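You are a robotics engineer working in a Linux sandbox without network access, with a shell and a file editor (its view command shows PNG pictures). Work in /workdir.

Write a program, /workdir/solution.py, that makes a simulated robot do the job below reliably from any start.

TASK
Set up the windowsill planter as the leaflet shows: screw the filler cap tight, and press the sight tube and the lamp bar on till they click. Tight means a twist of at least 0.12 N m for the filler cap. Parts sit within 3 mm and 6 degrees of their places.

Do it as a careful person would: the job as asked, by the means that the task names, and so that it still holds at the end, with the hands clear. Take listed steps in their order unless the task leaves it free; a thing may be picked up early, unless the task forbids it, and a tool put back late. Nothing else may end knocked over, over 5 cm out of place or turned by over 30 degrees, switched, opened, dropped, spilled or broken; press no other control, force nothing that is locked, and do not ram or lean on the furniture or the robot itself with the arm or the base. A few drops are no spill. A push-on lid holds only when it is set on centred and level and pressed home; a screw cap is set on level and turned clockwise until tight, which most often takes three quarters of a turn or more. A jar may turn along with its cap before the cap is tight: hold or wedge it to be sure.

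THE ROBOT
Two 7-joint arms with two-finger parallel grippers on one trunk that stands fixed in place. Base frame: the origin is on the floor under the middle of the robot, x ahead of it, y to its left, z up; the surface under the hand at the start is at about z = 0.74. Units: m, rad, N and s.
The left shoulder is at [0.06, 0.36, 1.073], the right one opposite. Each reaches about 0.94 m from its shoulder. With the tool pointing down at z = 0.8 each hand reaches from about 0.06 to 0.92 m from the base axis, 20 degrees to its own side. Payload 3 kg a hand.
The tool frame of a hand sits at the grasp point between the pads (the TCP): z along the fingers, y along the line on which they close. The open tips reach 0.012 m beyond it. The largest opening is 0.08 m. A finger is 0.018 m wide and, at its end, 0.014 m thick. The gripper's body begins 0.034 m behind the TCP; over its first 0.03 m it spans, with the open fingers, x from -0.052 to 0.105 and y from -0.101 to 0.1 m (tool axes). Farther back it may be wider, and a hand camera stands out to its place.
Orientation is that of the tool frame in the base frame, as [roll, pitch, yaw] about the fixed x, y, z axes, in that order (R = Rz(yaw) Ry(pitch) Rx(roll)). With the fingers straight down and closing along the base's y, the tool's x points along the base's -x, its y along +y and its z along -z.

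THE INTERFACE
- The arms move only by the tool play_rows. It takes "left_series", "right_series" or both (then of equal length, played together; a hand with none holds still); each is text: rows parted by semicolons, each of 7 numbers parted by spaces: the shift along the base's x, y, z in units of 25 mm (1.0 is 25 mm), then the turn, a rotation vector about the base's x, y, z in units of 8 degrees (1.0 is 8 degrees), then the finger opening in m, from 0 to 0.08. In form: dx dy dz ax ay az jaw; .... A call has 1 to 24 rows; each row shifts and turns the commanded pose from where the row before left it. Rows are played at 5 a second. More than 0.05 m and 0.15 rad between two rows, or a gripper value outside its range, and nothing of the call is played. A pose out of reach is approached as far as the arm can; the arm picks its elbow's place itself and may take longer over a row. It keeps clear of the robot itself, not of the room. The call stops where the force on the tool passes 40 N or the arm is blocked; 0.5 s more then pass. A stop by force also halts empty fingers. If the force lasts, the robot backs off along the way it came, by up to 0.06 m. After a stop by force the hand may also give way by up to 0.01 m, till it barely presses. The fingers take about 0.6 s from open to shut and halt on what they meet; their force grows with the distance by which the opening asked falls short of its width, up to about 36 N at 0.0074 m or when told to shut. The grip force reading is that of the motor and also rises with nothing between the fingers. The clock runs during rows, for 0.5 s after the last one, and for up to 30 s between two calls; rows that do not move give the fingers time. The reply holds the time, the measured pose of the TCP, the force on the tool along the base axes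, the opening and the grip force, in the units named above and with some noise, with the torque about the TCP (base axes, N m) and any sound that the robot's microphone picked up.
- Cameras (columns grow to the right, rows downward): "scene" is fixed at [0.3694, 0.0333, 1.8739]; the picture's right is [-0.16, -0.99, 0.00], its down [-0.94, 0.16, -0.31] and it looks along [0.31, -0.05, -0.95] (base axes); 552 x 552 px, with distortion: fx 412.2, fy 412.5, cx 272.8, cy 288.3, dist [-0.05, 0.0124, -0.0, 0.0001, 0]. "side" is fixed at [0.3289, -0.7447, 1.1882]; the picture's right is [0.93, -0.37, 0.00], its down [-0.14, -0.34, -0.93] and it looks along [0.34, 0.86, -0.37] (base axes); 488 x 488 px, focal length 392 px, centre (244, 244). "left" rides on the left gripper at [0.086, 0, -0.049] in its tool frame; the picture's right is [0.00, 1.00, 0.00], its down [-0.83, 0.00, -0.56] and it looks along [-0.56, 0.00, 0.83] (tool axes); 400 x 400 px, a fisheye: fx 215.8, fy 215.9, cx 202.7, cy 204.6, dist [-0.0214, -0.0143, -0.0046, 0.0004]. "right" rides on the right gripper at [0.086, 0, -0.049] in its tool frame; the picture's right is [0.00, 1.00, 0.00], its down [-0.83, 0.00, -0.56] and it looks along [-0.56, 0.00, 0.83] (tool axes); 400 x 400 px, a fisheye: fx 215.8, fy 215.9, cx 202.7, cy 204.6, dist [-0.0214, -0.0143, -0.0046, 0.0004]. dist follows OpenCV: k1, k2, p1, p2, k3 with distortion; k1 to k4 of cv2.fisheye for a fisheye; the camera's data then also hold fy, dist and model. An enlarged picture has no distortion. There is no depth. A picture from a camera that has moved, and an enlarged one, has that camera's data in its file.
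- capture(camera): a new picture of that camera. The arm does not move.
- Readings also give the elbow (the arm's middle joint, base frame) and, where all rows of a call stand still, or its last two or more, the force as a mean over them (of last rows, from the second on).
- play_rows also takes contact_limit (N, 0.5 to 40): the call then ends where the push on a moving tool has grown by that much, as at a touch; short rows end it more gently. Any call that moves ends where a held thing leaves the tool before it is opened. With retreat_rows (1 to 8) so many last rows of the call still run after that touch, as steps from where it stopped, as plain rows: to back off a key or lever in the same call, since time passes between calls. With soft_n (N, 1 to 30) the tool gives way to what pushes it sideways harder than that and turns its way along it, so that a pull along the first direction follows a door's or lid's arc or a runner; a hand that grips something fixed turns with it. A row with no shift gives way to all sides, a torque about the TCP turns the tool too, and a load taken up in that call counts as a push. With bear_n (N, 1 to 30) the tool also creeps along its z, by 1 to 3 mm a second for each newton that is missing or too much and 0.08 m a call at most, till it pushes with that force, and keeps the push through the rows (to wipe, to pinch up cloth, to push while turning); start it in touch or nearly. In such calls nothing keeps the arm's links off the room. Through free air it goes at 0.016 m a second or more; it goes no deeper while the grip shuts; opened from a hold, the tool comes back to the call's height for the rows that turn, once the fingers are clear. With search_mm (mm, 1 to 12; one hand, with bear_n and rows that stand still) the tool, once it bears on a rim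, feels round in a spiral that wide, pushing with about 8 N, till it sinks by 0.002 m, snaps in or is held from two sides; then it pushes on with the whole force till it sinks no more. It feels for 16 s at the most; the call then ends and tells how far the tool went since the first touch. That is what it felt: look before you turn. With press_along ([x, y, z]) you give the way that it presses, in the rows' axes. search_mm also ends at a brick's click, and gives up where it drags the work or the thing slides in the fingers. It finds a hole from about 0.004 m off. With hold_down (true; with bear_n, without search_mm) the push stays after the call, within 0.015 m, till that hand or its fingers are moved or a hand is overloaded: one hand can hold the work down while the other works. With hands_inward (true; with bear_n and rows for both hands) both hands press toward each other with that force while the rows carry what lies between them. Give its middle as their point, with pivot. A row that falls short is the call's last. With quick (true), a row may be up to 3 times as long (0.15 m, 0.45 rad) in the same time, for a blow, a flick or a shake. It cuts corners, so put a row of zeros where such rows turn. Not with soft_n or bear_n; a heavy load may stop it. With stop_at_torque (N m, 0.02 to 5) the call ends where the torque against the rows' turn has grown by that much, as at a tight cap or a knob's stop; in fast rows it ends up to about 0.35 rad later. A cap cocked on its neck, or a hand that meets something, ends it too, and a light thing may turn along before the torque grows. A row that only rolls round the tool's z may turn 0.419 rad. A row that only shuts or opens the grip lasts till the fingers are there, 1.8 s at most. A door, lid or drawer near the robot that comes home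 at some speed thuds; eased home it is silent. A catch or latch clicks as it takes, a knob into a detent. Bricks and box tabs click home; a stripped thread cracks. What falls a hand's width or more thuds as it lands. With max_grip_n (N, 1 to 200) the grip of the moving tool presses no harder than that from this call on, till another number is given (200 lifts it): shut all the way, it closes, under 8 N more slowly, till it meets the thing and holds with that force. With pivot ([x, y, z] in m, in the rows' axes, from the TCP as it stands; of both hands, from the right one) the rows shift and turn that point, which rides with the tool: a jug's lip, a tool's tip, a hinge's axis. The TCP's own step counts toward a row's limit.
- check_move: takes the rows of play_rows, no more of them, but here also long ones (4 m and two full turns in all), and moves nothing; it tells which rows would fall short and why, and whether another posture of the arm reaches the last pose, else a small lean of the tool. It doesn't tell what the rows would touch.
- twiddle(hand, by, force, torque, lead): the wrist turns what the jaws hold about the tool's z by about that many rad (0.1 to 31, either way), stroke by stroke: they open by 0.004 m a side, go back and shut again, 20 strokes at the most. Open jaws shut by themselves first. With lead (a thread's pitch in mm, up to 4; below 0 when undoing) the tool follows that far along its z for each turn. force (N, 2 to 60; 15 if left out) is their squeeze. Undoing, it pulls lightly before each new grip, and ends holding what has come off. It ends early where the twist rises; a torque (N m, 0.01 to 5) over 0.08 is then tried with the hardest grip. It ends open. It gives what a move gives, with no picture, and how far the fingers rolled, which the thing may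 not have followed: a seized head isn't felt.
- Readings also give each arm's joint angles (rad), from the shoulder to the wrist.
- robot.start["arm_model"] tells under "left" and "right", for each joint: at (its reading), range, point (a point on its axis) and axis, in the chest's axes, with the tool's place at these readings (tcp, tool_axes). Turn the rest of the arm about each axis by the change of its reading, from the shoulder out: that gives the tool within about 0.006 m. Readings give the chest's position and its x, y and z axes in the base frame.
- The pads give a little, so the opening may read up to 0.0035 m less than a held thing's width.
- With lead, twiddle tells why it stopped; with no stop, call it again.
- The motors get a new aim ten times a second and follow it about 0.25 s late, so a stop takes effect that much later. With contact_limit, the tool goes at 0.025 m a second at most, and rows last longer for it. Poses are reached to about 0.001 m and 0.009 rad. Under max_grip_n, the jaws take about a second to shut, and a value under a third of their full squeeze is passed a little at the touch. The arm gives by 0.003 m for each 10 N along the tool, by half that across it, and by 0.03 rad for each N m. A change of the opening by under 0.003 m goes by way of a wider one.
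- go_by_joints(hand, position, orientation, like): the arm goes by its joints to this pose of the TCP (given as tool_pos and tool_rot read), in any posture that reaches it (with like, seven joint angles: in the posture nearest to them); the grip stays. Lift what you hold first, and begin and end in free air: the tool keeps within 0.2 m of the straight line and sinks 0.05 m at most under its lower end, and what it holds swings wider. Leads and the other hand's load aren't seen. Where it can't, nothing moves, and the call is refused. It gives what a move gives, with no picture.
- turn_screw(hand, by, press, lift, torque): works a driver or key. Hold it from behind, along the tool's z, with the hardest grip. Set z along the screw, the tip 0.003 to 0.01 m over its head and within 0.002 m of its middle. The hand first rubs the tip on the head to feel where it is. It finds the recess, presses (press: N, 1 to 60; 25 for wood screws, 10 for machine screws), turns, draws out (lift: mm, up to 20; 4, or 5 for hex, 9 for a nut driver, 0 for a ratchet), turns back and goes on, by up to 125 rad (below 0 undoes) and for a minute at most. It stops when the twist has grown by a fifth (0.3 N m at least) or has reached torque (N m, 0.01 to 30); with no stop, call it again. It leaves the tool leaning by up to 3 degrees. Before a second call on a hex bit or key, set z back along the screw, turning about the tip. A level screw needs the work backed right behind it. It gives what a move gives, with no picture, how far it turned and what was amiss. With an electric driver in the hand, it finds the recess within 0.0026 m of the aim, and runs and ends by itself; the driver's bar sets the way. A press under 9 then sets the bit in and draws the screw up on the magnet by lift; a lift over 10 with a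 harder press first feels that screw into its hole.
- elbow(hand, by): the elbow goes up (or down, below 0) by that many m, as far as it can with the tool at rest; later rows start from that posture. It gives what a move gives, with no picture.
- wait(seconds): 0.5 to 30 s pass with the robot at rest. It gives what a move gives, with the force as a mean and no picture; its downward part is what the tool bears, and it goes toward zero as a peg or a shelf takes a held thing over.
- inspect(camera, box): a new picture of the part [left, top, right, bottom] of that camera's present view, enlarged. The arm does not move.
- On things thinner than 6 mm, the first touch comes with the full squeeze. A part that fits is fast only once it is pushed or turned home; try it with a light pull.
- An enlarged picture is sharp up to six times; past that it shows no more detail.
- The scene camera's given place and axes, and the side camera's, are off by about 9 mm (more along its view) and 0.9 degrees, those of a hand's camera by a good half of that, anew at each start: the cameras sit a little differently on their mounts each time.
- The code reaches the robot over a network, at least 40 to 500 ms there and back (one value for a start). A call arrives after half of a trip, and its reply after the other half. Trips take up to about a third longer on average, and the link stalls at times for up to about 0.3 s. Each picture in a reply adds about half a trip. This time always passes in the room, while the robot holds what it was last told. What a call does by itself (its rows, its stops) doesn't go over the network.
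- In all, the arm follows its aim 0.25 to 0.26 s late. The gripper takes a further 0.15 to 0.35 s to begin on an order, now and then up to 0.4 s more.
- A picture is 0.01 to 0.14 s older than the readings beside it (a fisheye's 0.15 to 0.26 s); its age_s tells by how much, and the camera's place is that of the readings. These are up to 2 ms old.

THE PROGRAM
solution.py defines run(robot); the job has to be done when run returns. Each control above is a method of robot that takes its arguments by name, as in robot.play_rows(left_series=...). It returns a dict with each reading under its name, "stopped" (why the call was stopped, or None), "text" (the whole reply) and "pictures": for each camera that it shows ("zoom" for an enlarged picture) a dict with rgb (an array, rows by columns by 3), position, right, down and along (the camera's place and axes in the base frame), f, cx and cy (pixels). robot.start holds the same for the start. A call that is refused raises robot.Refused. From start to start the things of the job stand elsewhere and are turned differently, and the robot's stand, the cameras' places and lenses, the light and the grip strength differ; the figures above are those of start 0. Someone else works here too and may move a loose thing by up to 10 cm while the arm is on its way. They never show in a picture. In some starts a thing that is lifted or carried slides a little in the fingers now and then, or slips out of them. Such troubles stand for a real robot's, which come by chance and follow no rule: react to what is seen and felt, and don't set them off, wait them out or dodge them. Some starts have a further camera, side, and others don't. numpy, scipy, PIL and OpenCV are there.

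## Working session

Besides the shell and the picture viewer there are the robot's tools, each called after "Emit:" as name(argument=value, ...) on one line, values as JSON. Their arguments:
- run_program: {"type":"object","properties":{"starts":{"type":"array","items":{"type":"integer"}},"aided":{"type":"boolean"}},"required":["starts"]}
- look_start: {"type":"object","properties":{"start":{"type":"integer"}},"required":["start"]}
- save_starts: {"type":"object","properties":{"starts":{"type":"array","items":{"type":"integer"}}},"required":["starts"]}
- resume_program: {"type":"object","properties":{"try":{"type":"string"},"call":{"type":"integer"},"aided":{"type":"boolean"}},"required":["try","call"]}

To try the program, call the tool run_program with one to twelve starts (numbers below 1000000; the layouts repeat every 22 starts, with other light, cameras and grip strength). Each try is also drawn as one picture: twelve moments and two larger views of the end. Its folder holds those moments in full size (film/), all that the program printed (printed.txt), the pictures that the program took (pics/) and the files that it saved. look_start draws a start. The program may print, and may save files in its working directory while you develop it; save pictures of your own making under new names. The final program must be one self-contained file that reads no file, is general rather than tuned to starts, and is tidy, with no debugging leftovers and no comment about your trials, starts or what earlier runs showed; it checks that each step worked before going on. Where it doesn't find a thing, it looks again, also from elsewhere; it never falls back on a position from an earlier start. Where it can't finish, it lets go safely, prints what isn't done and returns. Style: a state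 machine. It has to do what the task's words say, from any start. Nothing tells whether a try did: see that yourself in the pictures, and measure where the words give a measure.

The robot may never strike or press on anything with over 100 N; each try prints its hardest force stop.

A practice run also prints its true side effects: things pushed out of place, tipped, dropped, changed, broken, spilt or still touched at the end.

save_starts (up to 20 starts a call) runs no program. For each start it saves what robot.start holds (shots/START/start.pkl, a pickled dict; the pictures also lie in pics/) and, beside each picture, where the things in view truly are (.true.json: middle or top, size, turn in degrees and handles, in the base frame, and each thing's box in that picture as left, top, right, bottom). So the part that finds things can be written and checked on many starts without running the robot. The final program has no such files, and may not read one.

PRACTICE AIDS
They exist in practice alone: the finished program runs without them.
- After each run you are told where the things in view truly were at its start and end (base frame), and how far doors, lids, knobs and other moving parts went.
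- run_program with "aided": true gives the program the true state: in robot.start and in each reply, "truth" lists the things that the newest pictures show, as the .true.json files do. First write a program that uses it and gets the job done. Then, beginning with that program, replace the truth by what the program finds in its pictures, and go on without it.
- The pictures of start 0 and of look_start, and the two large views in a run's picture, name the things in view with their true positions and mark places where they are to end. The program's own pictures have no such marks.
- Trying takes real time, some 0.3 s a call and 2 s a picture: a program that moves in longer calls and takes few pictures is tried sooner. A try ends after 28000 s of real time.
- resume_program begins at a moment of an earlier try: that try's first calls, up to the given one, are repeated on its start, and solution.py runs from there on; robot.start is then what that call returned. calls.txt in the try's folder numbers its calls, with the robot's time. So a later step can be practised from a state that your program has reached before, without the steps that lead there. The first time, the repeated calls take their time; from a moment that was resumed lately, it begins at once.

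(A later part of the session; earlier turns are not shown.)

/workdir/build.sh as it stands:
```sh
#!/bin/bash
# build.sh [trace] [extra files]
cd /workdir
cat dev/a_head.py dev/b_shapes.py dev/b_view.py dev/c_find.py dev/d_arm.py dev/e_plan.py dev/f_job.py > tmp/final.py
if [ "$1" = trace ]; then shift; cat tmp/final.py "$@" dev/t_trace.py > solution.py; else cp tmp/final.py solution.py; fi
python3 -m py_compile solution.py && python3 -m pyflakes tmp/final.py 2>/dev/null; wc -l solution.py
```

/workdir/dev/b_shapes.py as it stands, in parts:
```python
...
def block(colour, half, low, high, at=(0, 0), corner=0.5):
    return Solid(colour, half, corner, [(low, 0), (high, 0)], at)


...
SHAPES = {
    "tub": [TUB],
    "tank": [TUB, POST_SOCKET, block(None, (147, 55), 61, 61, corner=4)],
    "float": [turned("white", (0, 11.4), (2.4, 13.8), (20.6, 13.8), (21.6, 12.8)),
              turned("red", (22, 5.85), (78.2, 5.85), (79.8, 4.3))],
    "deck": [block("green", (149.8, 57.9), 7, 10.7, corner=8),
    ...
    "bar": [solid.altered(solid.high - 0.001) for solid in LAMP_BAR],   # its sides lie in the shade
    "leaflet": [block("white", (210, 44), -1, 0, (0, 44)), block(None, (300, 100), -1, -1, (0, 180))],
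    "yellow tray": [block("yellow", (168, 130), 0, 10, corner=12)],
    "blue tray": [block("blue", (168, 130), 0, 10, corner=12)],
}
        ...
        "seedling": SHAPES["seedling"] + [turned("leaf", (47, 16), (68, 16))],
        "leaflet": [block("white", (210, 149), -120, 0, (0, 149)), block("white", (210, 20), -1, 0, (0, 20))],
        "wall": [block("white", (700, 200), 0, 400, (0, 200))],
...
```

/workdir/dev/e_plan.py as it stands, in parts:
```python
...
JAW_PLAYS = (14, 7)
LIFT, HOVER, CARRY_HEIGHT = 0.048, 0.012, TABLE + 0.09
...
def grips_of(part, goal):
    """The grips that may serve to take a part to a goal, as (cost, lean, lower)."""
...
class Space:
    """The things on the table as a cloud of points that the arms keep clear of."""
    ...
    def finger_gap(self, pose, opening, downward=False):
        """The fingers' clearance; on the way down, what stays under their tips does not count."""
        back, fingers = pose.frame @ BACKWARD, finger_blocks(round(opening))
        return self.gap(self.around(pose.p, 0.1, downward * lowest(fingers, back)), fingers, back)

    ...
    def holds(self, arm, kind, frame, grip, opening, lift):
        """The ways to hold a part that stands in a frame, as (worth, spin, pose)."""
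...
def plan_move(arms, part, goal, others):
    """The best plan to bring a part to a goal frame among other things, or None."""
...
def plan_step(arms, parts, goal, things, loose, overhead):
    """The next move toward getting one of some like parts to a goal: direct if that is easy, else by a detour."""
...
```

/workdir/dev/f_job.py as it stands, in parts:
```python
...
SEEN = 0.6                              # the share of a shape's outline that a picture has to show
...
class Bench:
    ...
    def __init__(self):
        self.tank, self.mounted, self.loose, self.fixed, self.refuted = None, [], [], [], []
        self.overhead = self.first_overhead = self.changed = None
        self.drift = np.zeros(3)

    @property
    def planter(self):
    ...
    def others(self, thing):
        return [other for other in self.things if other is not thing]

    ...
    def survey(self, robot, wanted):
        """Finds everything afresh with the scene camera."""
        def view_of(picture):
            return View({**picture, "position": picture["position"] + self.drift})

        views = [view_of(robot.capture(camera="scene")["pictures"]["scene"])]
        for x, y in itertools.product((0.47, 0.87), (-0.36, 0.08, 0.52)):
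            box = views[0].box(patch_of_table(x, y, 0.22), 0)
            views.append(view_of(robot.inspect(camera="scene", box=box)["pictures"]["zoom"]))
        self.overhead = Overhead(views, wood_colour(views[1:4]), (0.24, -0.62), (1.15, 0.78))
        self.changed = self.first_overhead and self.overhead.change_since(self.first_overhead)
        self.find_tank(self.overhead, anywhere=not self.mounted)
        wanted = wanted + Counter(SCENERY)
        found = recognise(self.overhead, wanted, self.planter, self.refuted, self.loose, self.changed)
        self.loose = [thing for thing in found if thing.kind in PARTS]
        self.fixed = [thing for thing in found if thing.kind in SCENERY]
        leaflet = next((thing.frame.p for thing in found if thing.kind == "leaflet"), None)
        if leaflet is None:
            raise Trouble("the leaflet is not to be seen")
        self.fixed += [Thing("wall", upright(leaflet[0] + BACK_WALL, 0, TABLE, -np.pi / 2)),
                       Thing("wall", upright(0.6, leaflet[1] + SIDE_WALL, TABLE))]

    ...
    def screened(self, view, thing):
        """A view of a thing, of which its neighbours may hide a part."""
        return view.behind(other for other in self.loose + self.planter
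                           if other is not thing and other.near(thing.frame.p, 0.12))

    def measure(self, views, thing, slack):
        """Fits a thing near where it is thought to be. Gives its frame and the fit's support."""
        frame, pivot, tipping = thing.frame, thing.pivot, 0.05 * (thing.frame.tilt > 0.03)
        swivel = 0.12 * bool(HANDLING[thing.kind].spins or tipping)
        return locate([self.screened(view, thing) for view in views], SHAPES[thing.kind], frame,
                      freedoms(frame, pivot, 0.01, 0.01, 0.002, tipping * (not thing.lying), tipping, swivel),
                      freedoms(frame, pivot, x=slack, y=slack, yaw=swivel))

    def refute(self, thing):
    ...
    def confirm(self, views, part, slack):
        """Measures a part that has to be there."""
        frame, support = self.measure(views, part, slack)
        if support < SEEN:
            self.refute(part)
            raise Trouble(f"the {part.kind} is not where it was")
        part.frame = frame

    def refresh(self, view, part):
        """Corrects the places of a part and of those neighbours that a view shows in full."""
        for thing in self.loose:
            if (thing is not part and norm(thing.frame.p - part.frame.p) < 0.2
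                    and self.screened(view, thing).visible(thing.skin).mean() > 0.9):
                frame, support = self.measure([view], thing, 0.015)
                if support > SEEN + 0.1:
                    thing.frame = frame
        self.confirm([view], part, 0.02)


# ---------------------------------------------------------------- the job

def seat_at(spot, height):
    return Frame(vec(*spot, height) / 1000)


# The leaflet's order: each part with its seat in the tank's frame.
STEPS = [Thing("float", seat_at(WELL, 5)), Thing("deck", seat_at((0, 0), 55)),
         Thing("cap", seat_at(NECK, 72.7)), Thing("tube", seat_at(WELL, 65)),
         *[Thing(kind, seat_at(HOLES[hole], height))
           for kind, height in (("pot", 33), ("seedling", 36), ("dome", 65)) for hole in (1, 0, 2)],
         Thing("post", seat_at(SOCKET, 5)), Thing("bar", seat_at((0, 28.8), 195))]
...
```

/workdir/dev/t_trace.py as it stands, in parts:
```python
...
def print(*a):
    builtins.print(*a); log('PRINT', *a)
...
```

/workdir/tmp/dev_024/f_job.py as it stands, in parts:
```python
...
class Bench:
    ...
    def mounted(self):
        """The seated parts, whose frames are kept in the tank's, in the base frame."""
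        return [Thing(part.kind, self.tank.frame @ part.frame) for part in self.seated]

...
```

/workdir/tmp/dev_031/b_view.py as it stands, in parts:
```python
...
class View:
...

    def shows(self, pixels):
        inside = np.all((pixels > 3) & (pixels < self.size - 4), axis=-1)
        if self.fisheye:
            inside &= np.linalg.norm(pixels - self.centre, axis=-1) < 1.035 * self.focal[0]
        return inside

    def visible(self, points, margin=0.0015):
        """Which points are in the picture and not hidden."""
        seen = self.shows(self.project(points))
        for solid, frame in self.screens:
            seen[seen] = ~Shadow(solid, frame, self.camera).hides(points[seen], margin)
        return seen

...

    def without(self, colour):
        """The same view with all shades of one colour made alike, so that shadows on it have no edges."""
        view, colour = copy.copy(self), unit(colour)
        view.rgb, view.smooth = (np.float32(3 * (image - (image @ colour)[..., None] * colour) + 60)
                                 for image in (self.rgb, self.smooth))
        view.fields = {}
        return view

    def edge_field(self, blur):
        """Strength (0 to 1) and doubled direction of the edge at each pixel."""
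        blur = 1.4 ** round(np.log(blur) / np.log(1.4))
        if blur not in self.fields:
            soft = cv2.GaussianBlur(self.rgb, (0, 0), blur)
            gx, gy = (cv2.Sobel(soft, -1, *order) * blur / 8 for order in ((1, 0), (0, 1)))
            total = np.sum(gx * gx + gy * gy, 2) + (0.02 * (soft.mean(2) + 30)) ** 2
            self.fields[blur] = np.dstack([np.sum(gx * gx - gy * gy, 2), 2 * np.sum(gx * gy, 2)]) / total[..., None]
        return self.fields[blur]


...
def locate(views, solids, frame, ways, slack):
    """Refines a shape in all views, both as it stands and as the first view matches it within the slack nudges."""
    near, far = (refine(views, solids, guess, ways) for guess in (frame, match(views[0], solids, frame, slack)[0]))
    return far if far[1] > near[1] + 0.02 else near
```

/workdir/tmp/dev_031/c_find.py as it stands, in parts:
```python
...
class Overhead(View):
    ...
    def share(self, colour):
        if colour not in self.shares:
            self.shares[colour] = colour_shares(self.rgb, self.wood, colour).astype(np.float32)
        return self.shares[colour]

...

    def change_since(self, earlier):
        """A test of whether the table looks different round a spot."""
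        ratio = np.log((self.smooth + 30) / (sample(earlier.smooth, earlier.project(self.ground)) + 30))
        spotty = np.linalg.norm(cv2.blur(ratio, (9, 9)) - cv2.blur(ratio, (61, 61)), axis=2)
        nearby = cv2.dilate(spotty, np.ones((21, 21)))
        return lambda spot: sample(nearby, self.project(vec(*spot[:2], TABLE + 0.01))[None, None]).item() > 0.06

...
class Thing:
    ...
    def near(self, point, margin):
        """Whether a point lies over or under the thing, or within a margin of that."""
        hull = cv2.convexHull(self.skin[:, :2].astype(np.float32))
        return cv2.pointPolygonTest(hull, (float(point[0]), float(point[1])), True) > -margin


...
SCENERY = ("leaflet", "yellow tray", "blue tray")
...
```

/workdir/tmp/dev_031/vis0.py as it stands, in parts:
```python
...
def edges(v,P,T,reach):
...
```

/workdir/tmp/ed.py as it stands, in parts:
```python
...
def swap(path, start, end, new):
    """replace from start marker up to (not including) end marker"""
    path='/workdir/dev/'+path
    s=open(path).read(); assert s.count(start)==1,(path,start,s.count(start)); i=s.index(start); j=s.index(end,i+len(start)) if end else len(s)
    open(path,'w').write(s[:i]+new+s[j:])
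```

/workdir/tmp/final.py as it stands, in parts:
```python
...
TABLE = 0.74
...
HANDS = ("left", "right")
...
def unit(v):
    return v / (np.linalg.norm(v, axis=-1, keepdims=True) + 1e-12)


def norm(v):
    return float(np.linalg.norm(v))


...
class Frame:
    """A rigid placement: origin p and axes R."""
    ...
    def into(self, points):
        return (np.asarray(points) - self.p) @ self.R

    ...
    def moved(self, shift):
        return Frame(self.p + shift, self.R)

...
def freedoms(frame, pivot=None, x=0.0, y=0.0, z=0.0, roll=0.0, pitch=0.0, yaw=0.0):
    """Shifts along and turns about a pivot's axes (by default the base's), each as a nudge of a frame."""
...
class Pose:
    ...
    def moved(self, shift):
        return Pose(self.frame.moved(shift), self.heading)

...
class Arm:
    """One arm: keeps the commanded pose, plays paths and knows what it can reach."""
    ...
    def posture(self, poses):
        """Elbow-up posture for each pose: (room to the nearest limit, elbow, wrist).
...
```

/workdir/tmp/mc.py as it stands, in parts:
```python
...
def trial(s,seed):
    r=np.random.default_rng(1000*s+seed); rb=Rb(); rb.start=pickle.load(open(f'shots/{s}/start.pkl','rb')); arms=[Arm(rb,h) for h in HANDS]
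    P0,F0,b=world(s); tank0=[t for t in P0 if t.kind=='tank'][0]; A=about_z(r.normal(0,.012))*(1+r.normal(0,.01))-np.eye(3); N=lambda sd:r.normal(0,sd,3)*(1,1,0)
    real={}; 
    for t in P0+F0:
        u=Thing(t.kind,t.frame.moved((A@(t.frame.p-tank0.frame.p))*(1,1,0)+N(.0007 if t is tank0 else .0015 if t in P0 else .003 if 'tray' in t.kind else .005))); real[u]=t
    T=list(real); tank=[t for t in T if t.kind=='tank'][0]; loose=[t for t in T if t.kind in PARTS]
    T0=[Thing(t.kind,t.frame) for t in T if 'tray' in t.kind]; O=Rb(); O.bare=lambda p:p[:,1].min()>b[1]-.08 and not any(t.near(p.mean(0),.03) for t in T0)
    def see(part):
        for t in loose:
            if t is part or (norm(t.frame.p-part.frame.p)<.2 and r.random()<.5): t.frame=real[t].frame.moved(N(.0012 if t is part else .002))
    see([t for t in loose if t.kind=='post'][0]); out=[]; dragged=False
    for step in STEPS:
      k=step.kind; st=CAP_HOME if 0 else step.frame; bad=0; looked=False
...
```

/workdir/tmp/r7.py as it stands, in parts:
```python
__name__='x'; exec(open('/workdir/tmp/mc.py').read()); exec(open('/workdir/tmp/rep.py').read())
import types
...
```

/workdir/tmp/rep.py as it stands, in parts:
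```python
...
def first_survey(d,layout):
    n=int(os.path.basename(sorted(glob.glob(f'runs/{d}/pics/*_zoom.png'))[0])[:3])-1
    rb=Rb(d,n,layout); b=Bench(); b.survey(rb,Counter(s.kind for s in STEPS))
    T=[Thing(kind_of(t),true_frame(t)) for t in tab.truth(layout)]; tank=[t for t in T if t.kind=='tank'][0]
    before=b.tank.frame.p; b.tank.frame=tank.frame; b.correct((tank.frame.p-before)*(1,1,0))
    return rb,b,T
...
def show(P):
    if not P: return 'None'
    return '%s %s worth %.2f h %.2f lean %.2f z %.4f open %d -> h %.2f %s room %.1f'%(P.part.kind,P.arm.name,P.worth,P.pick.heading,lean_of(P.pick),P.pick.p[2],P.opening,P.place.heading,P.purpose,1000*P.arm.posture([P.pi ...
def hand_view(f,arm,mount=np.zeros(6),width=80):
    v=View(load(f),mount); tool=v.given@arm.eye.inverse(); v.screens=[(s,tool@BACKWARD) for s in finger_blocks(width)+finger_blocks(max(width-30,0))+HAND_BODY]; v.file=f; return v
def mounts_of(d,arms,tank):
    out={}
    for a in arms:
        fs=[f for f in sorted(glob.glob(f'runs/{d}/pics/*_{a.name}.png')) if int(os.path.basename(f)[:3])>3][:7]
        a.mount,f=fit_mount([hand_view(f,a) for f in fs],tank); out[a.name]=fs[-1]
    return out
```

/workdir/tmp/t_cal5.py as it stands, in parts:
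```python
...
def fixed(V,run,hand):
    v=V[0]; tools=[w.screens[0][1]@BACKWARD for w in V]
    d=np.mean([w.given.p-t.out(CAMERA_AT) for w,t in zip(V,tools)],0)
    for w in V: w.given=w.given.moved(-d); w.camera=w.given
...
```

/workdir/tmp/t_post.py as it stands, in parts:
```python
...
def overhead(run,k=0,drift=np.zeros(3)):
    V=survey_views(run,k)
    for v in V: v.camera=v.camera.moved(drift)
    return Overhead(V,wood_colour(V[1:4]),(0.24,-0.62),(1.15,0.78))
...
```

View /workdir/tmp/v1.png

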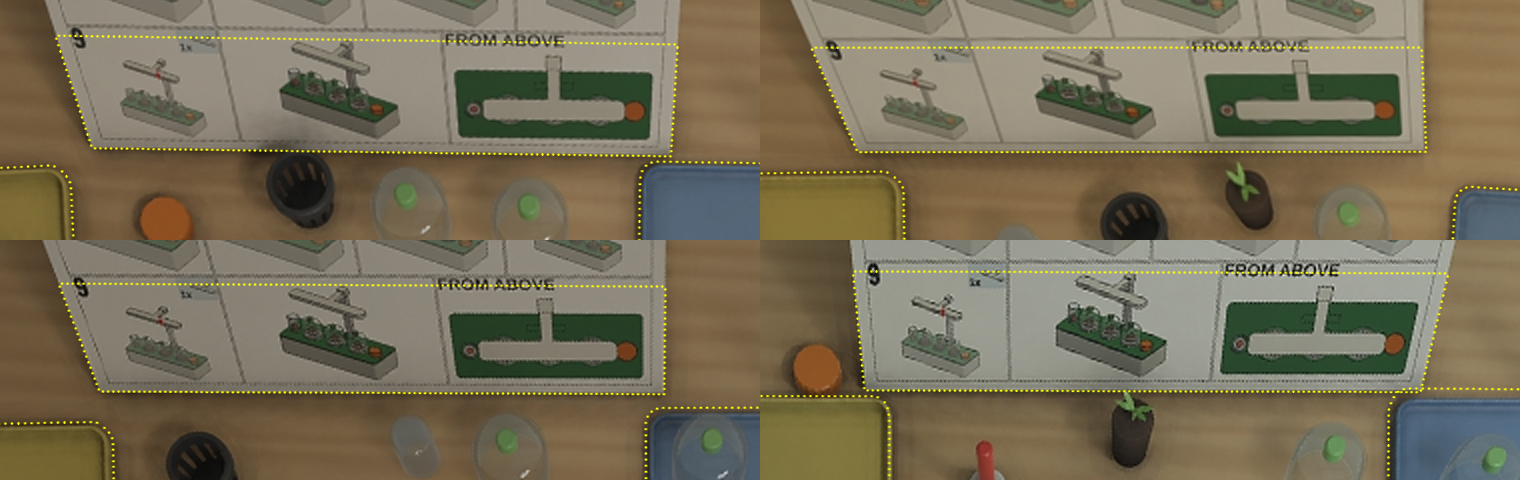

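```bash
cd /workdir; export OMP_NUM_THREADS=1; python3 - <<'E'
import sys; sys.path.insert(0,'/workdir/tmp'); from ed import *
sub('b_shapes.py','''"leaflet": [block("white", (210, 44), -1, 0, (0, 44))''','''"leaflet": [block("white", (212, 44), -1, 0, (0, 44))''')
sub('b_shapes.py','''[block("white", (210, 149), -120, 0, (0, 149)), block("white", (210, 20), -1, 0, (0, 20))]''','''[block("white", (211, 149), -120, 0, (0, 149)), block("white", (211, 20), -1, 0, (0, 20))]''')
sub('b_shapes.py','''block("yellow", (168, 130)''','''block("yellow", (170, 131)''')
sub('b_shapes.py','''block("blue", (168, 130)''','''block("blue", (170, 131)''')
swap('b_view.py','    def without(self, colour):','    def edge_field','''    def redrawn(self, rgb):
        view = copy.copy(self)
        view.rgb, view.fields = np.float32(rgb), {}
        view.smooth = cv2.GaussianBlur(view.rgb, (0, 0), 0.8)
        return view

    def without(self, colour):
        """The same view with all shades of one colour made alike, so that shadows on it have no edges."""
        return self.redrawn(3 * (self.rgb - (self.rgb @ unit(colour))[..., None] * unit(colour)) + 60)

''')
sub('b_view.py','''    def shows(self, pixels):''','''    def at_height(self, point, z):
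        """Where the line of sight to a point is at some height."""
        eye = self.camera.p
        return eye + (point - eye) * (z - eye[2]) / (point[2] - eye[2])

    def shows(self, pixels):''')
sub('c_find.py','''    def change_since(self, earlier):''','''    def fit_to_wood(self, solids, frame):
        """Fits a large shape to the border of the bare wood, at the distance that its size in the picture tells."""
        nearer = [*0.02 * frame.into(self.camera.p), 0, 0, 0]
        ways = np.vstack([freedoms(frame, x=0.015, y=0.015, yaw=0.025), nearer])
        return locate([self.redrawn(np.dstack([40 + 100 * self.share("wood")] * 3))], solids, frame, ways, ways)[0]

    def change_since(self, earlier):''')
sub('f_job.py','''        self.drift = np.zeros(3)
''','''        self.drift = np.zeros(3)
        self.sighted = {}       # the frames in which the scene camera saw what no hand camera has measured since
''')
sub('f_job.py','''        leaflet = next((thing.frame.p for thing in found''','''        self.sighted = {part: part.frame for part in self.loose if not part.doubtful}
        for thing in self.fixed:
            seen = self.sighted[thing] = self.overhead.fit_to_wood(SHAPES[thing.kind][:1], thing.frame)
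            thing.frame = Frame(self.overhead.at_height(seen.p, thing.frame.p[2]), seen.R)
        leaflet = next((thing.frame.p for thing in found''')
swap('f_job.py','    def refresh(self, view, part):','\n\n# ---------------------------------------------------------------- the job','''    def refresh(self, view, part):
        """Corrects the places of a part and of what stands round it."""
        for thing in self.loose:
            if (thing is not part and norm(thing.frame.p - part.frame.p) < 0.2
                    and self.screened(view, thing).visible(thing.skin).mean() > 0.9):
                frame, support = self.measure([view], thing, 0.015)
                if support > SEEN + 0.1:
                    thing.frame = frame
                    self.sighted.pop(thing, None)
        self.confirm([view], part, 0.02)
        if part in self.sighted:
            self.place_around(part.frame.p, self.sighted.pop(part).p)

    def place_around(self, spot, sighted_spot):
        """Places the things near a measured spot as the scene camera saw them from that spot."""
        for thing, seen in self.sighted.items():
            if thing.near(spot, 0.12):
                offset = seen.p - self.overhead.at_height(sighted_spot, seen.p[2])
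                thing.frame = thing.frame.moved((spot + offset - thing.frame.p) * (1, 1, 0))
''')
s=open('/workdir/tmp/mc.py').read()
s=s.replace(".003 if 'tray' in t.kind else .005",".0015")
s=s.replace('''    def see(part):
''','''    seen0={t:t.frame for t in T}
    def see(part):
        for t in T:
            if t.kind in SCENERY and t.near(part.frame.p,.12): t.frame=real[t].frame.moved(N(.002))
''')
open('/workdir/tmp/mc.py','w').write(s)
E
./build.sh; grep -n "def redrawn" -B3 -A14 dev/b_view.py | head -30; grep -n "def place_around" -A12 dev/f_job.py; cat > tmp/r3.py <<'E'
exec(open('/workdir/tmp/rep.py').read())
s=121; d=f'031_start{s}'; rb,b,T=first_survey(d,s%22); arms=[Arm(rb,h) for h in HANDS]; mounts_of(d,arms[:1],b.tank.frame)
for st in STEPS[:2]:
    p=[t for t in b.loose if t.kind==st.kind][0]; b.loose.remove(p); b.mounted.append(Thing(st.kind,b.tank.frame@st.frame))
cap=[t for t in b.loose if t.kind=='cap'][0]; goal=b.tank.frame@STEPS[2].frame
print([(t.kind,1000*t.frame.p) for t in b.fixed[:3]])
print(show(plan_step(arms,[cap],goal,b.things,b.loose,b.overhead)))
b.refresh(hand_view(f'runs/{d}/pics/128_left.png',arms[0],arms[0].mount,49),cap); print(1000*cap.frame.p,[(t.kind,1000*t.frame.p) for t in b.fixed[:3]])
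P=plan_move(arms[:1],cap,goal,b.others(cap)); print(show(P))
S=Space(b.others(cap))
for play in JAW_PLAYS:
  for c,lean,low in grips_of(cap,goal):
    H=S.holds(arms[0],'cap',cap.frame,(lean,low),35+play,LIFT)
    if H:
        w,sp,po=max(H,key=lambda h:h[0]); print(play,lean,low,'n',len(H),'worth %.2f h %.2f'%(w,po.heading),'room %.1f'%(1000*arms[0].posture([po])[0][0]),['%.1f'%(1000*Space([t]).finger_gap(po,35+play,True)) for t in b.fixed[:2]])
E
timeout 400 python3 tmp/r3.py
```

```text
2009 solution.py
69-        view.screens = self.screens + [(solid, thing.frame) for thing in things for solid in BULK[thing.kind]]
70-        return view
71-
72:    def redrawn(self, rgb):
73-        view = copy.copy(self)
74-        view.rgb, view.fields = np.float32(rgb), {}
75-        view.smooth = cv2.GaussianBlur(view.rgb, (0, 0), 0.8)
76-        return view
77-
78-    def without(self, colour):
79-        """The same view with all shades of one colour made alike, so that shadows on it have no edges."""
80-        return self.redrawn(3 * (self.rgb - (self.rgb @ unit(colour))[..., None] * unit(colour)) + 60)
81-
82-    def edge_field(self, blur):
83-        """Strength (0 to 1) and doubled direction of the edge at each pixel."""
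84-        blur = 1.4 ** round(np.log(blur) / np.log(1.4))
85-        if blur not in self.fields:
86-            soft = cv2.GaussianBlur(self.rgb, (0, 0), blur)
198:    def place_around(self, spot, sighted_spot):
199-        """Places the things near a measured spot as the scene camera saw them from that spot."""
200-        for thing, seen in self.sighted.items():
201-            if thing.near(spot, 0.12):
202-                offset = seen.p - self.overhead.at_height(sighted_spot, seen.p[2])
203-                thing.frame = thing.frame.moved((spot + offset - thing.frame.p) * (1, 1, 0))
204-
205-
206-# ---------------------------------------------------------------- the job
207-
208-def seat_at(spot, height):
209-    return Frame(vec(*spot, height) / 1000)
210-
[('leaflet', array([892.24,  82.96, 740.  ])), ('yellow tray', array([719.42, 399.54, 742.  ])), ('blue tray', array([ 718.83, -231.08,  742.  ]))]
cap left worth 1.20 h 2.44 lean 0.70 z 0.7672 open 49 -> h 1.05 seat room 25.1
[904.27 330.57 737.08] [('leaflet', array([893.71,  83.81, 740.  ])), ('yellow tray', array([720.36, 405.35, 742.  ])), ('blue tray', array([ 718.83, -231.08,  742.  ]))]
None
```

```bash
cd /workdir; export OMP_NUM_THREADS=1; python3 - <<'E'
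import sys; sys.path.insert(0,'/workdir/tmp'); from ed import *
sub('f_job.py','''        return locate([self.screened(view, thing) for view in views], SHAPES[thing.kind], frame,
                      freedoms(frame, pivot, 0.01, 0.01, 0.002, tipping * (not thing.lying), tipping, swivel),
                      freedoms(frame, pivot, x=slack, y=slack, yaw=swivel))
''','''        ways = freedoms(frame, pivot, 0.01, 0.01, 0.002, tipping * (not thing.lying), tipping, swivel)
        frame, support = locate([self.screened(view, thing) for view in views], SHAPES[thing.kind], frame, ways,
                                freedoms(frame, pivot, x=slack, y=slack, yaw=swivel))
        return Frame(views[0].at_height(frame.p, max(frame.p[2], TABLE)), frame.R), support
''')
E
./build.sh; timeout 400 python3 tmp/r3.py; cat > tmp/mc2.py <<'E'
__name__='x'; exec(open('/workdir/tmp/mc.py').read()); STEPS=STEPS[:3]
for s in map(int,sys.argv[2:]):
    for seed in range(*map(int,sys.argv[1].split(':'))):
        t0=time.time(); o=trial(s,seed); print(s,seed,'%.0fs'%(time.time()-t0),' '.join(o),flush=True)
E
(timeout 200 python3 tmp/mc2.py 0:8 11 > tmp/p1.txt 2>&1 &  timeout 200 python3 tmp/mc2.py 8:16 11 > tmp/p2.txt 2>&1; wait); cat tmp/p1.txt tmp/p2.txt | cut -c1-220
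```

```text
2010 solution.py
[('leaflet', array([892.24,  82.96, 740.  ])), ('yellow tray', array([719.42, 399.54, 742.  ])), ('blue tray', array([ 718.83, -231.08,  742.  ]))]
cap left worth 1.20 h 2.44 lean 0.70 z 0.7672 open 49 -> h 1.05 seat room 25.1
[904.67 330.91 740.  ] [('leaflet', array([894.11,  84.16, 740.  ])), ('yellow tray', array([720.76, 405.7 , 742.  ])), ('blue tray', array([ 718.83, -231.08,  742.  ]))]
cap left worth -0.42 h 2.09 lean 0.70 z 0.7652 open 49 -> h 1.05 seat room 2.0
14 0.7 -6 n 1 worth -0.66 h 2.09 room 2.0 ['14.4', '2.3']
11 0 10s capL+0.70(1.2)[yell 1.5]
11 1 12s capL+0.70(1.2)[yell 1.5]
11 2 11s capL+0.70(0.7)[yell 1.6]
11 3 12s capL+0.70(1.6)[yell 1.5]
11 4 14s capL+0.70(1.2)[yell 1.5]
11 5 12s capL+0.70(1.4)[yell 1.7]
11 6 20s capL+0.70(1.2)[yell 1.5]
11 7 13s capL+0.70(1.1)[yell 1.6]
11 8 17s capL+0.70(1.5)[yell 1.5]
11 9 14s capL+0.70(1.4)[yell 1.6]
11 10 14s capL+0.70(1.5)[yell 1.6]
11 11 13s capL+0.70(1.2)[yell 1.5]
11 12 13s capL+0.70(1.3)[yell 1.6]
11 13 17s capL+0.70(1.1)[yell 1.6]
11 14 25s capL+0.70(1.2)[yell 1.5]
11 15 10s capL+0.70(1.3)[yell 1.6]
```

```bash
cd /workdir; ls; cat build.sh; cat tmp/w.py; wc -l dev/*.py solution.py; python3 tmp/lint.py; awk 'length>120' tmp/final.py | head
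```

```text
__pycache__
build.sh
build2.sh
dev
pics
runs
shots
solution.py
start0
tmp
#!/bin/bash
# build.sh [trace] [extra files]
cd /workdir
cat dev/a_head.py dev/b_shapes.py dev/b_view.py dev/c_find.py dev/d_arm.py dev/e_plan.py dev/f_job.py > tmp/final.py
if [ "$1" = trace ]; then shift; cat tmp/final.py "$@" dev/t_trace.py > solution.py; else cp tmp/final.py solution.py; fi
python3 -m py_compile solution.py && python3 -m pyflakes tmp/final.py 2>/dev/null; wc -l solution.py
WATCHDOG=1700
   113 dev/a_head.py
   129 dev/b_shapes.py
   250 dev/b_view.py
    58 dev/base0.py
   250 dev/c_find.py
   214 dev/d_arm.py
   313 dev/e_plan.py
   741 dev/f_job.py
    41 dev/t_common.py
    59 dev/t_drop.py
    38 dev/t_drop2.py
    40 dev/t_lay.py
   107 dev/t_trace.py
    83 dev/vis0.py
  2010 solution.py
  4446 total
unused local along in skin
unused local inward in outline
unused local at in misfit
unused local outward in bare
unused local spot in rests_near
unused local axes in rests_near
unused local corners in gap
unused local white in fit_mount
unused local slack in fit_mount
unused local height in find_tank
unused local screened in examine
unused local pivot in examine
unused local shown in see_seated
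unused globals ['run']
unused attrs []
unknown attrs set()
long lines []
```

```bash
cd /workdir; cat dev/a_head.py dev/e_plan.py
```

```text
"""Sets up the windowsill planter in the order of its leaflet.

Every part goes through the same states: find it, plan a grasp, pick it up, look at it in the
fingers, carry it, seat it and check it. Things are found by colour and then measured by fitting
their outlines to the pictures of the hand cameras, which are first calibrated on the tank.
"""
import contextlib
import copy
import functools
import itertools
from collections import Counter
from dataclasses import dataclass, field, replace

import cv2
import numpy as np

TABLE = 0.74
UP = np.array([0.0, 0.0, 1.0])
DOWN = np.diag([-1.0, 1.0, -1.0])
HANDS = ("left", "right")


class Trouble(Exception):
    """A step did not go as it should."""


# ---------------------------------------------------------------- geometry

def vec(*values):
    return np.array(values, float)


def unit(v):
    return v / (np.linalg.norm(v, axis=-1, keepdims=True) + 1e-12)


def norm(v):
    return float(np.linalg.norm(v))


def wrap(angle, period=2 * np.pi):
    return (angle + period / 2) % period - period / 2


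def turn(rotvec):
    return cv2.Rodrigues(np.array(rotvec, float))[0]


def turn_of(rotation):
    """Rotation vector of a rotation by less than half a turn."""
    skew = vec(rotation[2, 1] - rotation[1, 2], rotation[0, 2] - rotation[2, 0],
               rotation[1, 0] - rotation[0, 1]) / 2
    return unit(skew) * np.arctan2(norm(skew), (np.trace(rotation) - 1) / 2)


def about_z(angle):
    return turn((0, 0, angle))


@dataclass
class Frame:
    """A rigid placement: origin p and axes R."""
    p: np.ndarray
    R: np.ndarray = field(default_factory=lambda: np.eye(3))

    def __matmul__(self, other):
        return Frame(self.p + self.R @ other.p, self.R @ other.R)

    def out(self, points):
        return np.asarray(points) @ self.R.T + self.p

    def into(self, points):
        return (np.asarray(points) - self.p) @ self.R

    def inverse(self):
        return Frame(-self.R.T @ self.p, self.R.T)

    def moved(self, shift):
        return Frame(self.p + shift, self.R)

    def raised(self, height):
        return self.moved(height * UP)

    def nudged(self, step):
        """Shifted by step[:3] and turned by step[3:], both along its own axes."""
        return self @ Frame(step[:3], turn(step[3:]))

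    @property
    def yaw(self):
        return float(np.arctan2(-self.R[0, 1], self.R[1, 1]))

    @property
    def tilt(self):
        return float(np.arccos(np.clip(self.R[2, 2], -1, 1)))


def freedoms(frame, pivot=None, x=0.0, y=0.0, z=0.0, roll=0.0, pitch=0.0, yaw=0.0):
    """Shifts along and turns about a pivot's axes (by default the base's), each as a nudge of a frame."""
    pivot = frame.inverse() @ (pivot or Frame(frame.p))
    shifts = [(*size * axis, 0, 0, 0) for size, axis in zip((x, y, z), pivot.R.T) if size]
    turns = [(*np.cross(pivot.p, size * axis), *size * axis)
             for size, axis in zip((roll, pitch, yaw), pivot.R.T) if size]
    return np.array(shifts + turns)


def upright(x, y, z, yaw=0.0):
    return Frame(vec(x, y, z), about_z(yaw))


def tool_axes(yaw, lean=0.0):
    """Fingers down; a positive lean swings them toward the hand camera's side."""
    return about_z(yaw) @ turn((0, lean, 0)) @ DOWN



# ---------------------------------------------------------------- planning

@dataclass(frozen=True)
class Handling:
    """How a kind of part is held and seated; lengths in mm."""
    width: float            # between the pads
    tip: float              # the fingertips' height over its foot
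    entry: float            # how far over its seat it may first meet something
    shown: float = 0        # the height from which it can be seen once seated
    push: float = 3         # the force that seats it, N
    click: float = 0        # the force that then makes it click, N
    at: tuple = (0, 0)      # where it is held
    higher: float = 0       # how much higher it can be held where a tray's rim is in the fingertips' way
    on: str = "tank"        # what is measured to find its seat
    peeks: tuple = ((0, 0, 40),)    # the shifts in the tank's frame, best first, that show the camera its seat
    spins: tuple = ()       # the headings, in quarter turns, at which it can be held; any if none is given


HANDLING = {
    "float": Handling(11.7, 55, 57, shown=57),
    "deck": Handling(12, 12.4, 25, push=4, at=FIN, spins=(0, 2),
                     peeks=((0, -170, 90), (0, -140, 60), (0, -200, 150), (0, -80, 20))),
    "cap": Handling(35, 4, 6, higher=6),
    "tube": Handling(30, 28, 21, push=4, click=9),
    "pot": Handling(46.7, 33.8, 33, shown=32.7),
    "seedling": Handling(30.5, 40.7, 40, shown=39, on="pot"),
    "dome": Handling(14.7, 54.2, 40, on="pot"),
    "post": Handling(15.8, 166, 50, shown=62, push=4, spins=(0, 1, 2, 3)),
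    "bar": Handling(22, 2.5, 14, click=7, at=LAMP_BLOCK, higher=7, on="post", spins=(1, 3),
                    peeks=((50, 0, 10), (-50, 0, 10))),
}
LEANS = (0, 0.17, -0.25, 0.33, 0.5, -0.5, 0.7, -0.75, 0.88)
RAISING_LEANS = (1.15, -0.8, 1.3, -0.65, 1.0, -0.95, 1.45, 1.57)
SHIFTING_LEANS = (1.57, -1.57, 1.25, -1.25, -0.95)
JAW_PLAYS = (14, 7)
LIFT, HOVER, CARRY_HEIGHT = 0.048, 0.012, TABLE + 0.09
GOOD_PLAN, POOR_PLAN = 2.0, 1.65


def grasp_of(kind, spin, lean, lower):
    """The tool's frame in that of the part that it holds, so many mm lower than usual.

    The tips of leaning fingers stop short of the part's far side.
    """
    how, along, across = HANDLING[kind], np.cos(lean), abs(np.sin(lean))
    short = max(12.3 * across - max(9 * along, 3.5) + 2 * (abs(lean) < 1), 0)
    if abs(lean) > 0.6 and kind in ("float", "post"):
        short = max(short, 12.3 * across + 9 * along - how.width / 2 + 1.5)
    height = 46 if kind == "tube" and lean > 1 else how.tip + 12.3 * along + 9 * across - lower
    point = vec(*how.at, height) + about_z(spin)[:, 0] * short * np.sign(lean)
    return Frame(point / 1000, tool_axes(spin, lean))


def grips_of(part, goal):
    """The grips that may serve to take a part to a goal, as (cost, lean, lower)."""
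    if not part.lying:
        return [(abs(lean) + 0.1 * up, lean, -up) for up in sorted({0, HANDLING[part.kind].higher}) for lean in LEANS]
    if goal.tilt < 1:
        return [(0.5 * abs(lean), lean, 0) for lean in RAISING_LEANS]
    lowers = (80, 40, 120, 155) if part.kind == "post" else (0,)
    return [(1.6 - abs(lean) + 0.1 * rank, lean, lower) for rank, lower in enumerate(lowers) for lean in SHIFTING_LEANS]


def spins_of(kind, frame):
    if HANDLING[kind].spins:
        return np.pi / 2 * vec(*HANDLING[kind].spins)
    if frame.tilt < 0.15:
        return np.radians(np.arange(0, 360, 10))
    rolls = vec(0, 0.15, -0.15, 0.3, -0.3, 0.45, -0.45)
    return np.arctan2(frame.R[2, 1], frame.R[2, 0]) + np.concatenate([rolls, rolls + np.pi])


def gap_between(points, solids, frame):
    local = frame.into(points)
    return min(solid.distance(local).min(initial=1.0) for solid in solids)


class Space:
    """The things on the table as a cloud of points that the arms keep clear of."""

    def __init__(self, things):
        self.points = np.vstack([np.zeros((0, 3))] + [thing.skin for thing in things])
        self.slabs = [thing for thing in things if thing.kind in ("leaflet", "wall")]

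    def around(self, point, radius, floor=0.0):
        points = self.points[self.points[:, 2] > floor]
        return points[np.linalg.norm(points - point, axis=1) < radius]

    def gap(self, points, solids, frame):
        """The clearance of some solids from some points, and from the slabs, whose places are less sure."""
        corners = frame.out(np.vstack([solid.points[::2] for solid in solids]))
        return min([gap_between(points, solids, frame)]
                   + [0.7 * gap_between(corners, BULK[slab.kind][:1], slab.frame) for slab in self.slabs])

    def arm_gap(self, pose, elbow, wrist):
        """The clearance of all but the fingers."""
        back = pose.frame @ BACKWARD
        body = HAND_BODY + [HAND_CAMERA]
        gaps = [self.gap(self.around(back.out((0, 0, 0.07)), 0.16), body, back), lowest(body, back) - TABLE - 0.008]
        joints = back.out((0, 0, 0.13)), back.out((0, 0, WRIST_BACK + 0.02)), wrist, elbow
        high = self.points[self.points[:, 2] > min(joint[2] for joint in joints) - 0.09]
        for start, end, radius in zip(joints, joints[1:], (0.047, 0.056, 0.06)):
            share = np.clip((high - start) @ (end - start) / norm(end - start) ** 2, 0, 1)
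            gaps.append(np.linalg.norm(high - start - share[:, None] * (end - start), axis=1).min(initial=1.0) - radius)
        return min(gaps)

    def finger_gap(self, pose, opening, downward=False):
        """The fingers' clearance; on the way down, what stays under their tips does not count."""
        back, fingers = pose.frame @ BACKWARD, finger_blocks(round(opening))
        return self.gap(self.around(pose.p, 0.1, downward * lowest(fingers, back)), fingers, back)

    def free(self, arm, poses, margin, opening, load=None):
        """Whether the arm reaches all these poses and clears everything by a margin, with its load."""
        room, elbows, wrists = arm.posture(poses)
        if room.min() < 0:
            return False
        for pose, elbow, wrist in zip(poses, elbows, wrists):
            if min(self.finger_gap(pose, opening), self.arm_gap(pose, elbow, wrist)) < margin:
                return False
            if load and self.gap(self.around(pose.p, 0.24), BULK[load.kind], pose.frame @ load.frame) < margin:
                return False
        return True

    def route(self, arm, start, goal, opening, load=None):
        """Poses to go through: up, across as low as is safe, and down. None if there is no free way."""
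        hanging = [pose.p[2] - lowest(BULK[load.kind], pose.frame @ load.frame) if load else 0.04
                   for pose in (start, start.toward(goal, 0.5), goal)]
        floor = max(start.p[2], goal.p[2], CARRY_HEIGHT + max(hanging))
        for margin, rise, back in itertools.product((0.018, 0.006), np.arange(0, 0.3, 0.025), (0, 0.05, 0.12)):
            first, last = (pose.level(floor + rise).moved(back * unit((arm.shoulder - pose.p) * (1, 1, 0)))
                           for pose in (start, goal))
            ends = start.steps_to(first, 0.02, 1) + last.steps_to(goal, 0.02, 1)[:-1]
            if (self.free(arm, [first] + first.steps_to(last, 0.03, 0.25), margin, opening, load)
                    and (self.free(arm, ends, 0.003, opening, load) if back else arm.posture(ends)[0].min() > 0)):
                return [first, last, goal]
        return None

    def vantage(self, arm, point, heading, lean, distance, margin=0.03):
        """A pose whose camera looks at a point, drawn back and up as far as need be; None if there is none."""
        axes = tool_axes(heading, lean)
        ideal = Pose(Frame(point - axes @ (CAMERA_AT + distance * CAMERA_ALONG), axes), heading)
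        inward = unit((arm.shoulder - ideal.p) * (1, 1, 0))
        for back, rise in sorted(itertools.product(np.arange(0, 0.25, 0.03), np.arange(0, 0.16, 0.03)), key=sum):
            pose = ideal.moved(back * inward + rise * UP)
            if arm.posture([pose])[0][0] > 0.015 and self.free(arm, [pose], margin, 80):
                return pose
        return None

    def holds(self, arm, kind, frame, grip, opening, lift):
        """The ways to hold a part that stands in a frame, as (worth, spin, pose)."""
        options = [(spin, pose) for spin in spins_of(kind, frame)
                   for pose in arm.windings(frame @ grasp_of(kind, spin, *grip))]
        poses = [pose for _, pose in options]
        room, elbows, wrists = arm.posture(poses)
        room = np.minimum(room, arm.posture([pose.raised(lift) for pose in poses])[0])
        own, floor, found = Space([Thing(kind, frame)]), lowest(BULK[kind], frame) - 0.002, []
        for index in np.flatnonzero(room > 0.001):
            spin, pose = options[index]
            gap = self.finger_gap(pose, opening, downward=True)
            if lowest(finger_blocks(round(opening)), pose.frame @ BACKWARD) < floor:
                continue
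            for space in (self, own):
                if gap > 0.002:
                    gap = min(gap, space.arm_gap(pose, elbows[index], wrists[index]) + 0.004 * (space is own) - 0.002)
            if gap > 0.002:
                winding = abs(pose.heading - arm.bearing(pose.p))
                worth = 1 + np.log(min(gap / 0.012, 1)) + 20 * min(room[index], 0.03) - 0.03 * winding
                failures = sum(np.exp(-3 * norm(pose.frame.R - tried.frame.R))
                               for tried in arm.mishaps if norm((pose.p - tried.p)[:2]) < 0.02)
                found.append((worth - 0.6 * failures, spin, pose))
        return found


@dataclass
class Plan:
    """One hand takes a part at the pick pose and lets go of it at the place pose."""
    worth: float
    arm: Arm
    part: Thing
    pick: Pose
    place: Pose
    opening: float
    purpose: str = "seat"

    def __post_init__(self):
        self.load = Thing(self.part.kind, self.pick.frame.inverse() @ self.part.frame)
        self.goal = self.place.frame @ self.load.frame

    @property
    def hover(self):
        return self.place.raised(HANDLING[self.part.kind].entry / 1000 + HOVER)


def plan_move(arms, part, goal, others):
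    """The best plan to bring a part to a goal frame among other things, or None."""
    space, how, best = Space(others), HANDLING[part.kind], None
    for play, (cost, *grip), (rank, arm) in itertools.product(JAW_PLAYS, grips_of(part, goal), enumerate(arms)):
        cost, opening = cost + 0.15 * rank + 0.07 * (JAW_PLAYS[0] - play), how.width + play
        if best and best.worth > 3.1 - cost:
            continue
        picks = space.holds(arm, part.kind, part.frame, grip, opening, LIFT)
        places = space.holds(arm, part.kind, goal, grip, opening, how.entry / 1000 + HOVER) if picks else []
        plans = [Plan(first + second - cost - 0.01 * abs(place.heading - pick.heading), arm, part, pick, place, opening)
                 for (first, spin, pick), (second, other_spin, place) in itertools.product(picks, places)
                 if spin == other_spin or part.kind not in ("deck", "bar")]
        for plan in sorted(plans, key=lambda plan: -plan.worth)[:2]:
            if (not best or plan.worth > best.worth) and space.route(
                    arm, plan.pick.raised(LIFT), plan.hover, how.width, plan.load):
                best = plan
    return best


def free_spots(part, others, overhead, tilt=0.0):
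    """Frames on bare table at which a part could wait, the roomiest and handiest first."""
    points = Space([thing for thing in others if "tray" not in thing.kind]).points
    rims = Space([thing for thing in others if "tray" in thing.kind]).points
    yaws = (0, -np.pi / 2, np.pi / 2, np.pi) if tilt or part.kind in ("deck", "bar") else (0,)
    spots = []
    for x, y, yaw in itertools.product(np.arange(0.36, 0.7, 0.05), np.arange(-0.5, 0.65, 0.05), yaws):
        frame = upright(x, y, TABLE, yaw)
        if tilt:
            frame = resting(part.kind, frame.R @ turn((0, tilt, 0)), frame.p)
        if overhead.bare(frame.out(SKIN[part.kind])) and gap_between(rims, BULK[part.kind], frame) > 0.03:
            room = gap_between(points[::3] * (1, 1, 0) + TABLE * UP, BULK[part.kind], frame)
            if room > 0.04:
                spots.append((min(room, 0.14) - 0.1 * norm(frame.p - part.frame.p), frame))
    return [frame for _, frame in sorted(spots, key=lambda spot: -spot[0])]


def plan_relay(arms, part, goal, others, overhead):
    """A plan to set a part down where a better plan can take it on to its goal."""
    spots = free_spots(part, others, overhead)
    roomy = spots[:max(len(spots) // 2, 8)]
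    for spot in sorted(roomy, key=lambda spot: norm(spot.p - goal.p) + norm(spot.p - part.frame.p))[:8]:
        first = plan_move(arms, part, spot, others)
        if not first and not HANDLING[part.kind].spins and not part.lying:
            return None
        second = first and plan_move(arms, Thing(part.kind, spot), goal, others)
        if second and second.worth > GOOD_PLAN:
            return replace(first, purpose="aside")
    return None


def plan_shift(arms, part, others, overhead):
    """A plan to lay a fallen part where there is room to raise it."""
    for spot in free_spots(part, others, overhead, LYING[part.kind])[:16]:
        first = plan_move(arms, part, spot, others)
        second = first and plan_move(arms, Thing(part.kind, spot), upright(*spot.p[:2], TABLE), others)
        if second and second.worth > GOOD_PLAN:
            return replace(first, purpose="aside")
    return None


def plan_clearing(arms, part, goal, others, loose, overhead, least):
    """A plan to move aside a loose neighbour, after which a plan for the part would have at least some worth."""
    def nearness(thing):
        return min(np.linalg.norm(thing.skin - frame.p - 0.12 * UP, axis=1).min() for frame in (part.frame, goal))

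    def eased(things):
        direct = plan_move(arms, part, goal, things)
        plan = direct if direct and direct.worth > least else plan_relay(arms, part, goal, things, overhead)
        return plan and plan.worth > least

    for blocker in sorted((thing for thing in loose if thing is not part), key=nearness)[:3]:
        rest = [thing for thing in others if thing is not blocker]
        if eased(rest):
            for spot in free_spots(blocker, rest + [part], overhead)[:8]:
                plan = plan_move(arms, blocker, spot, rest + [part])
                if plan and eased(rest + [Thing(blocker.kind, spot)]):
                    return replace(plan, purpose="aside")
    return None


def plan_drag(arms, part, goal, things, planter):
    """A plan to slide the planter, by its deck, a little way from a part that stands too close to it."""
    deck = next(thing for thing in planter if thing.kind == "deck")
    rest = [thing for thing in things if thing not in planter + [part]]
    for way in (0.018, 0.03):
        shift = -way * np.sign(deck.frame.into(part.frame.p)[1]) * deck.frame.R[:, 1]
        after = [Thing(thing.kind, thing.frame.moved(shift)) for thing in planter]
        if plan_move(arms, part, goal.moved(shift), rest + after):
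            plan = plan_move(arms, deck, deck.frame.moved(shift), [thing for thing in things if thing is not deck])
            return plan and replace(plan, purpose="drag")
    return None


def plan_step(arms, parts, goal, things, loose, overhead):
    """The next move toward getting one of some like parts to a goal: direct if that is easy, else by a detour."""
    def others(part):
        return [thing for thing in things if thing is not part]

    best = None
    for part in parts:
        plan = plan_move(arms, part, goal, others(part))
        if plan and (not best or plan.worth > best.worth):
            best = plan
        if best and best.worth > GOOD_PLAN:
            return best
    for part in parts:
        plans = [plan_relay(arms, part, goal, others(part), overhead)]
        if part.lying and part.kind in LYING and not (plans[0] and plans[0].worth > GOOD_PLAN):
            plans.append(plan_shift(arms, part, others(part), overhead))
        for plan in plans:
            if plan and (not best or plan.worth > best.worth + 0.3):
                best = plan
    if not best or best.worth < POOR_PLAN:
        for part in parts:
            plan = plan_clearing(arms, part, goal, others(part), loose, overhead, best.worth + 0.3 if best else -np.inf)
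            if plan:
                return plan
    return best
```

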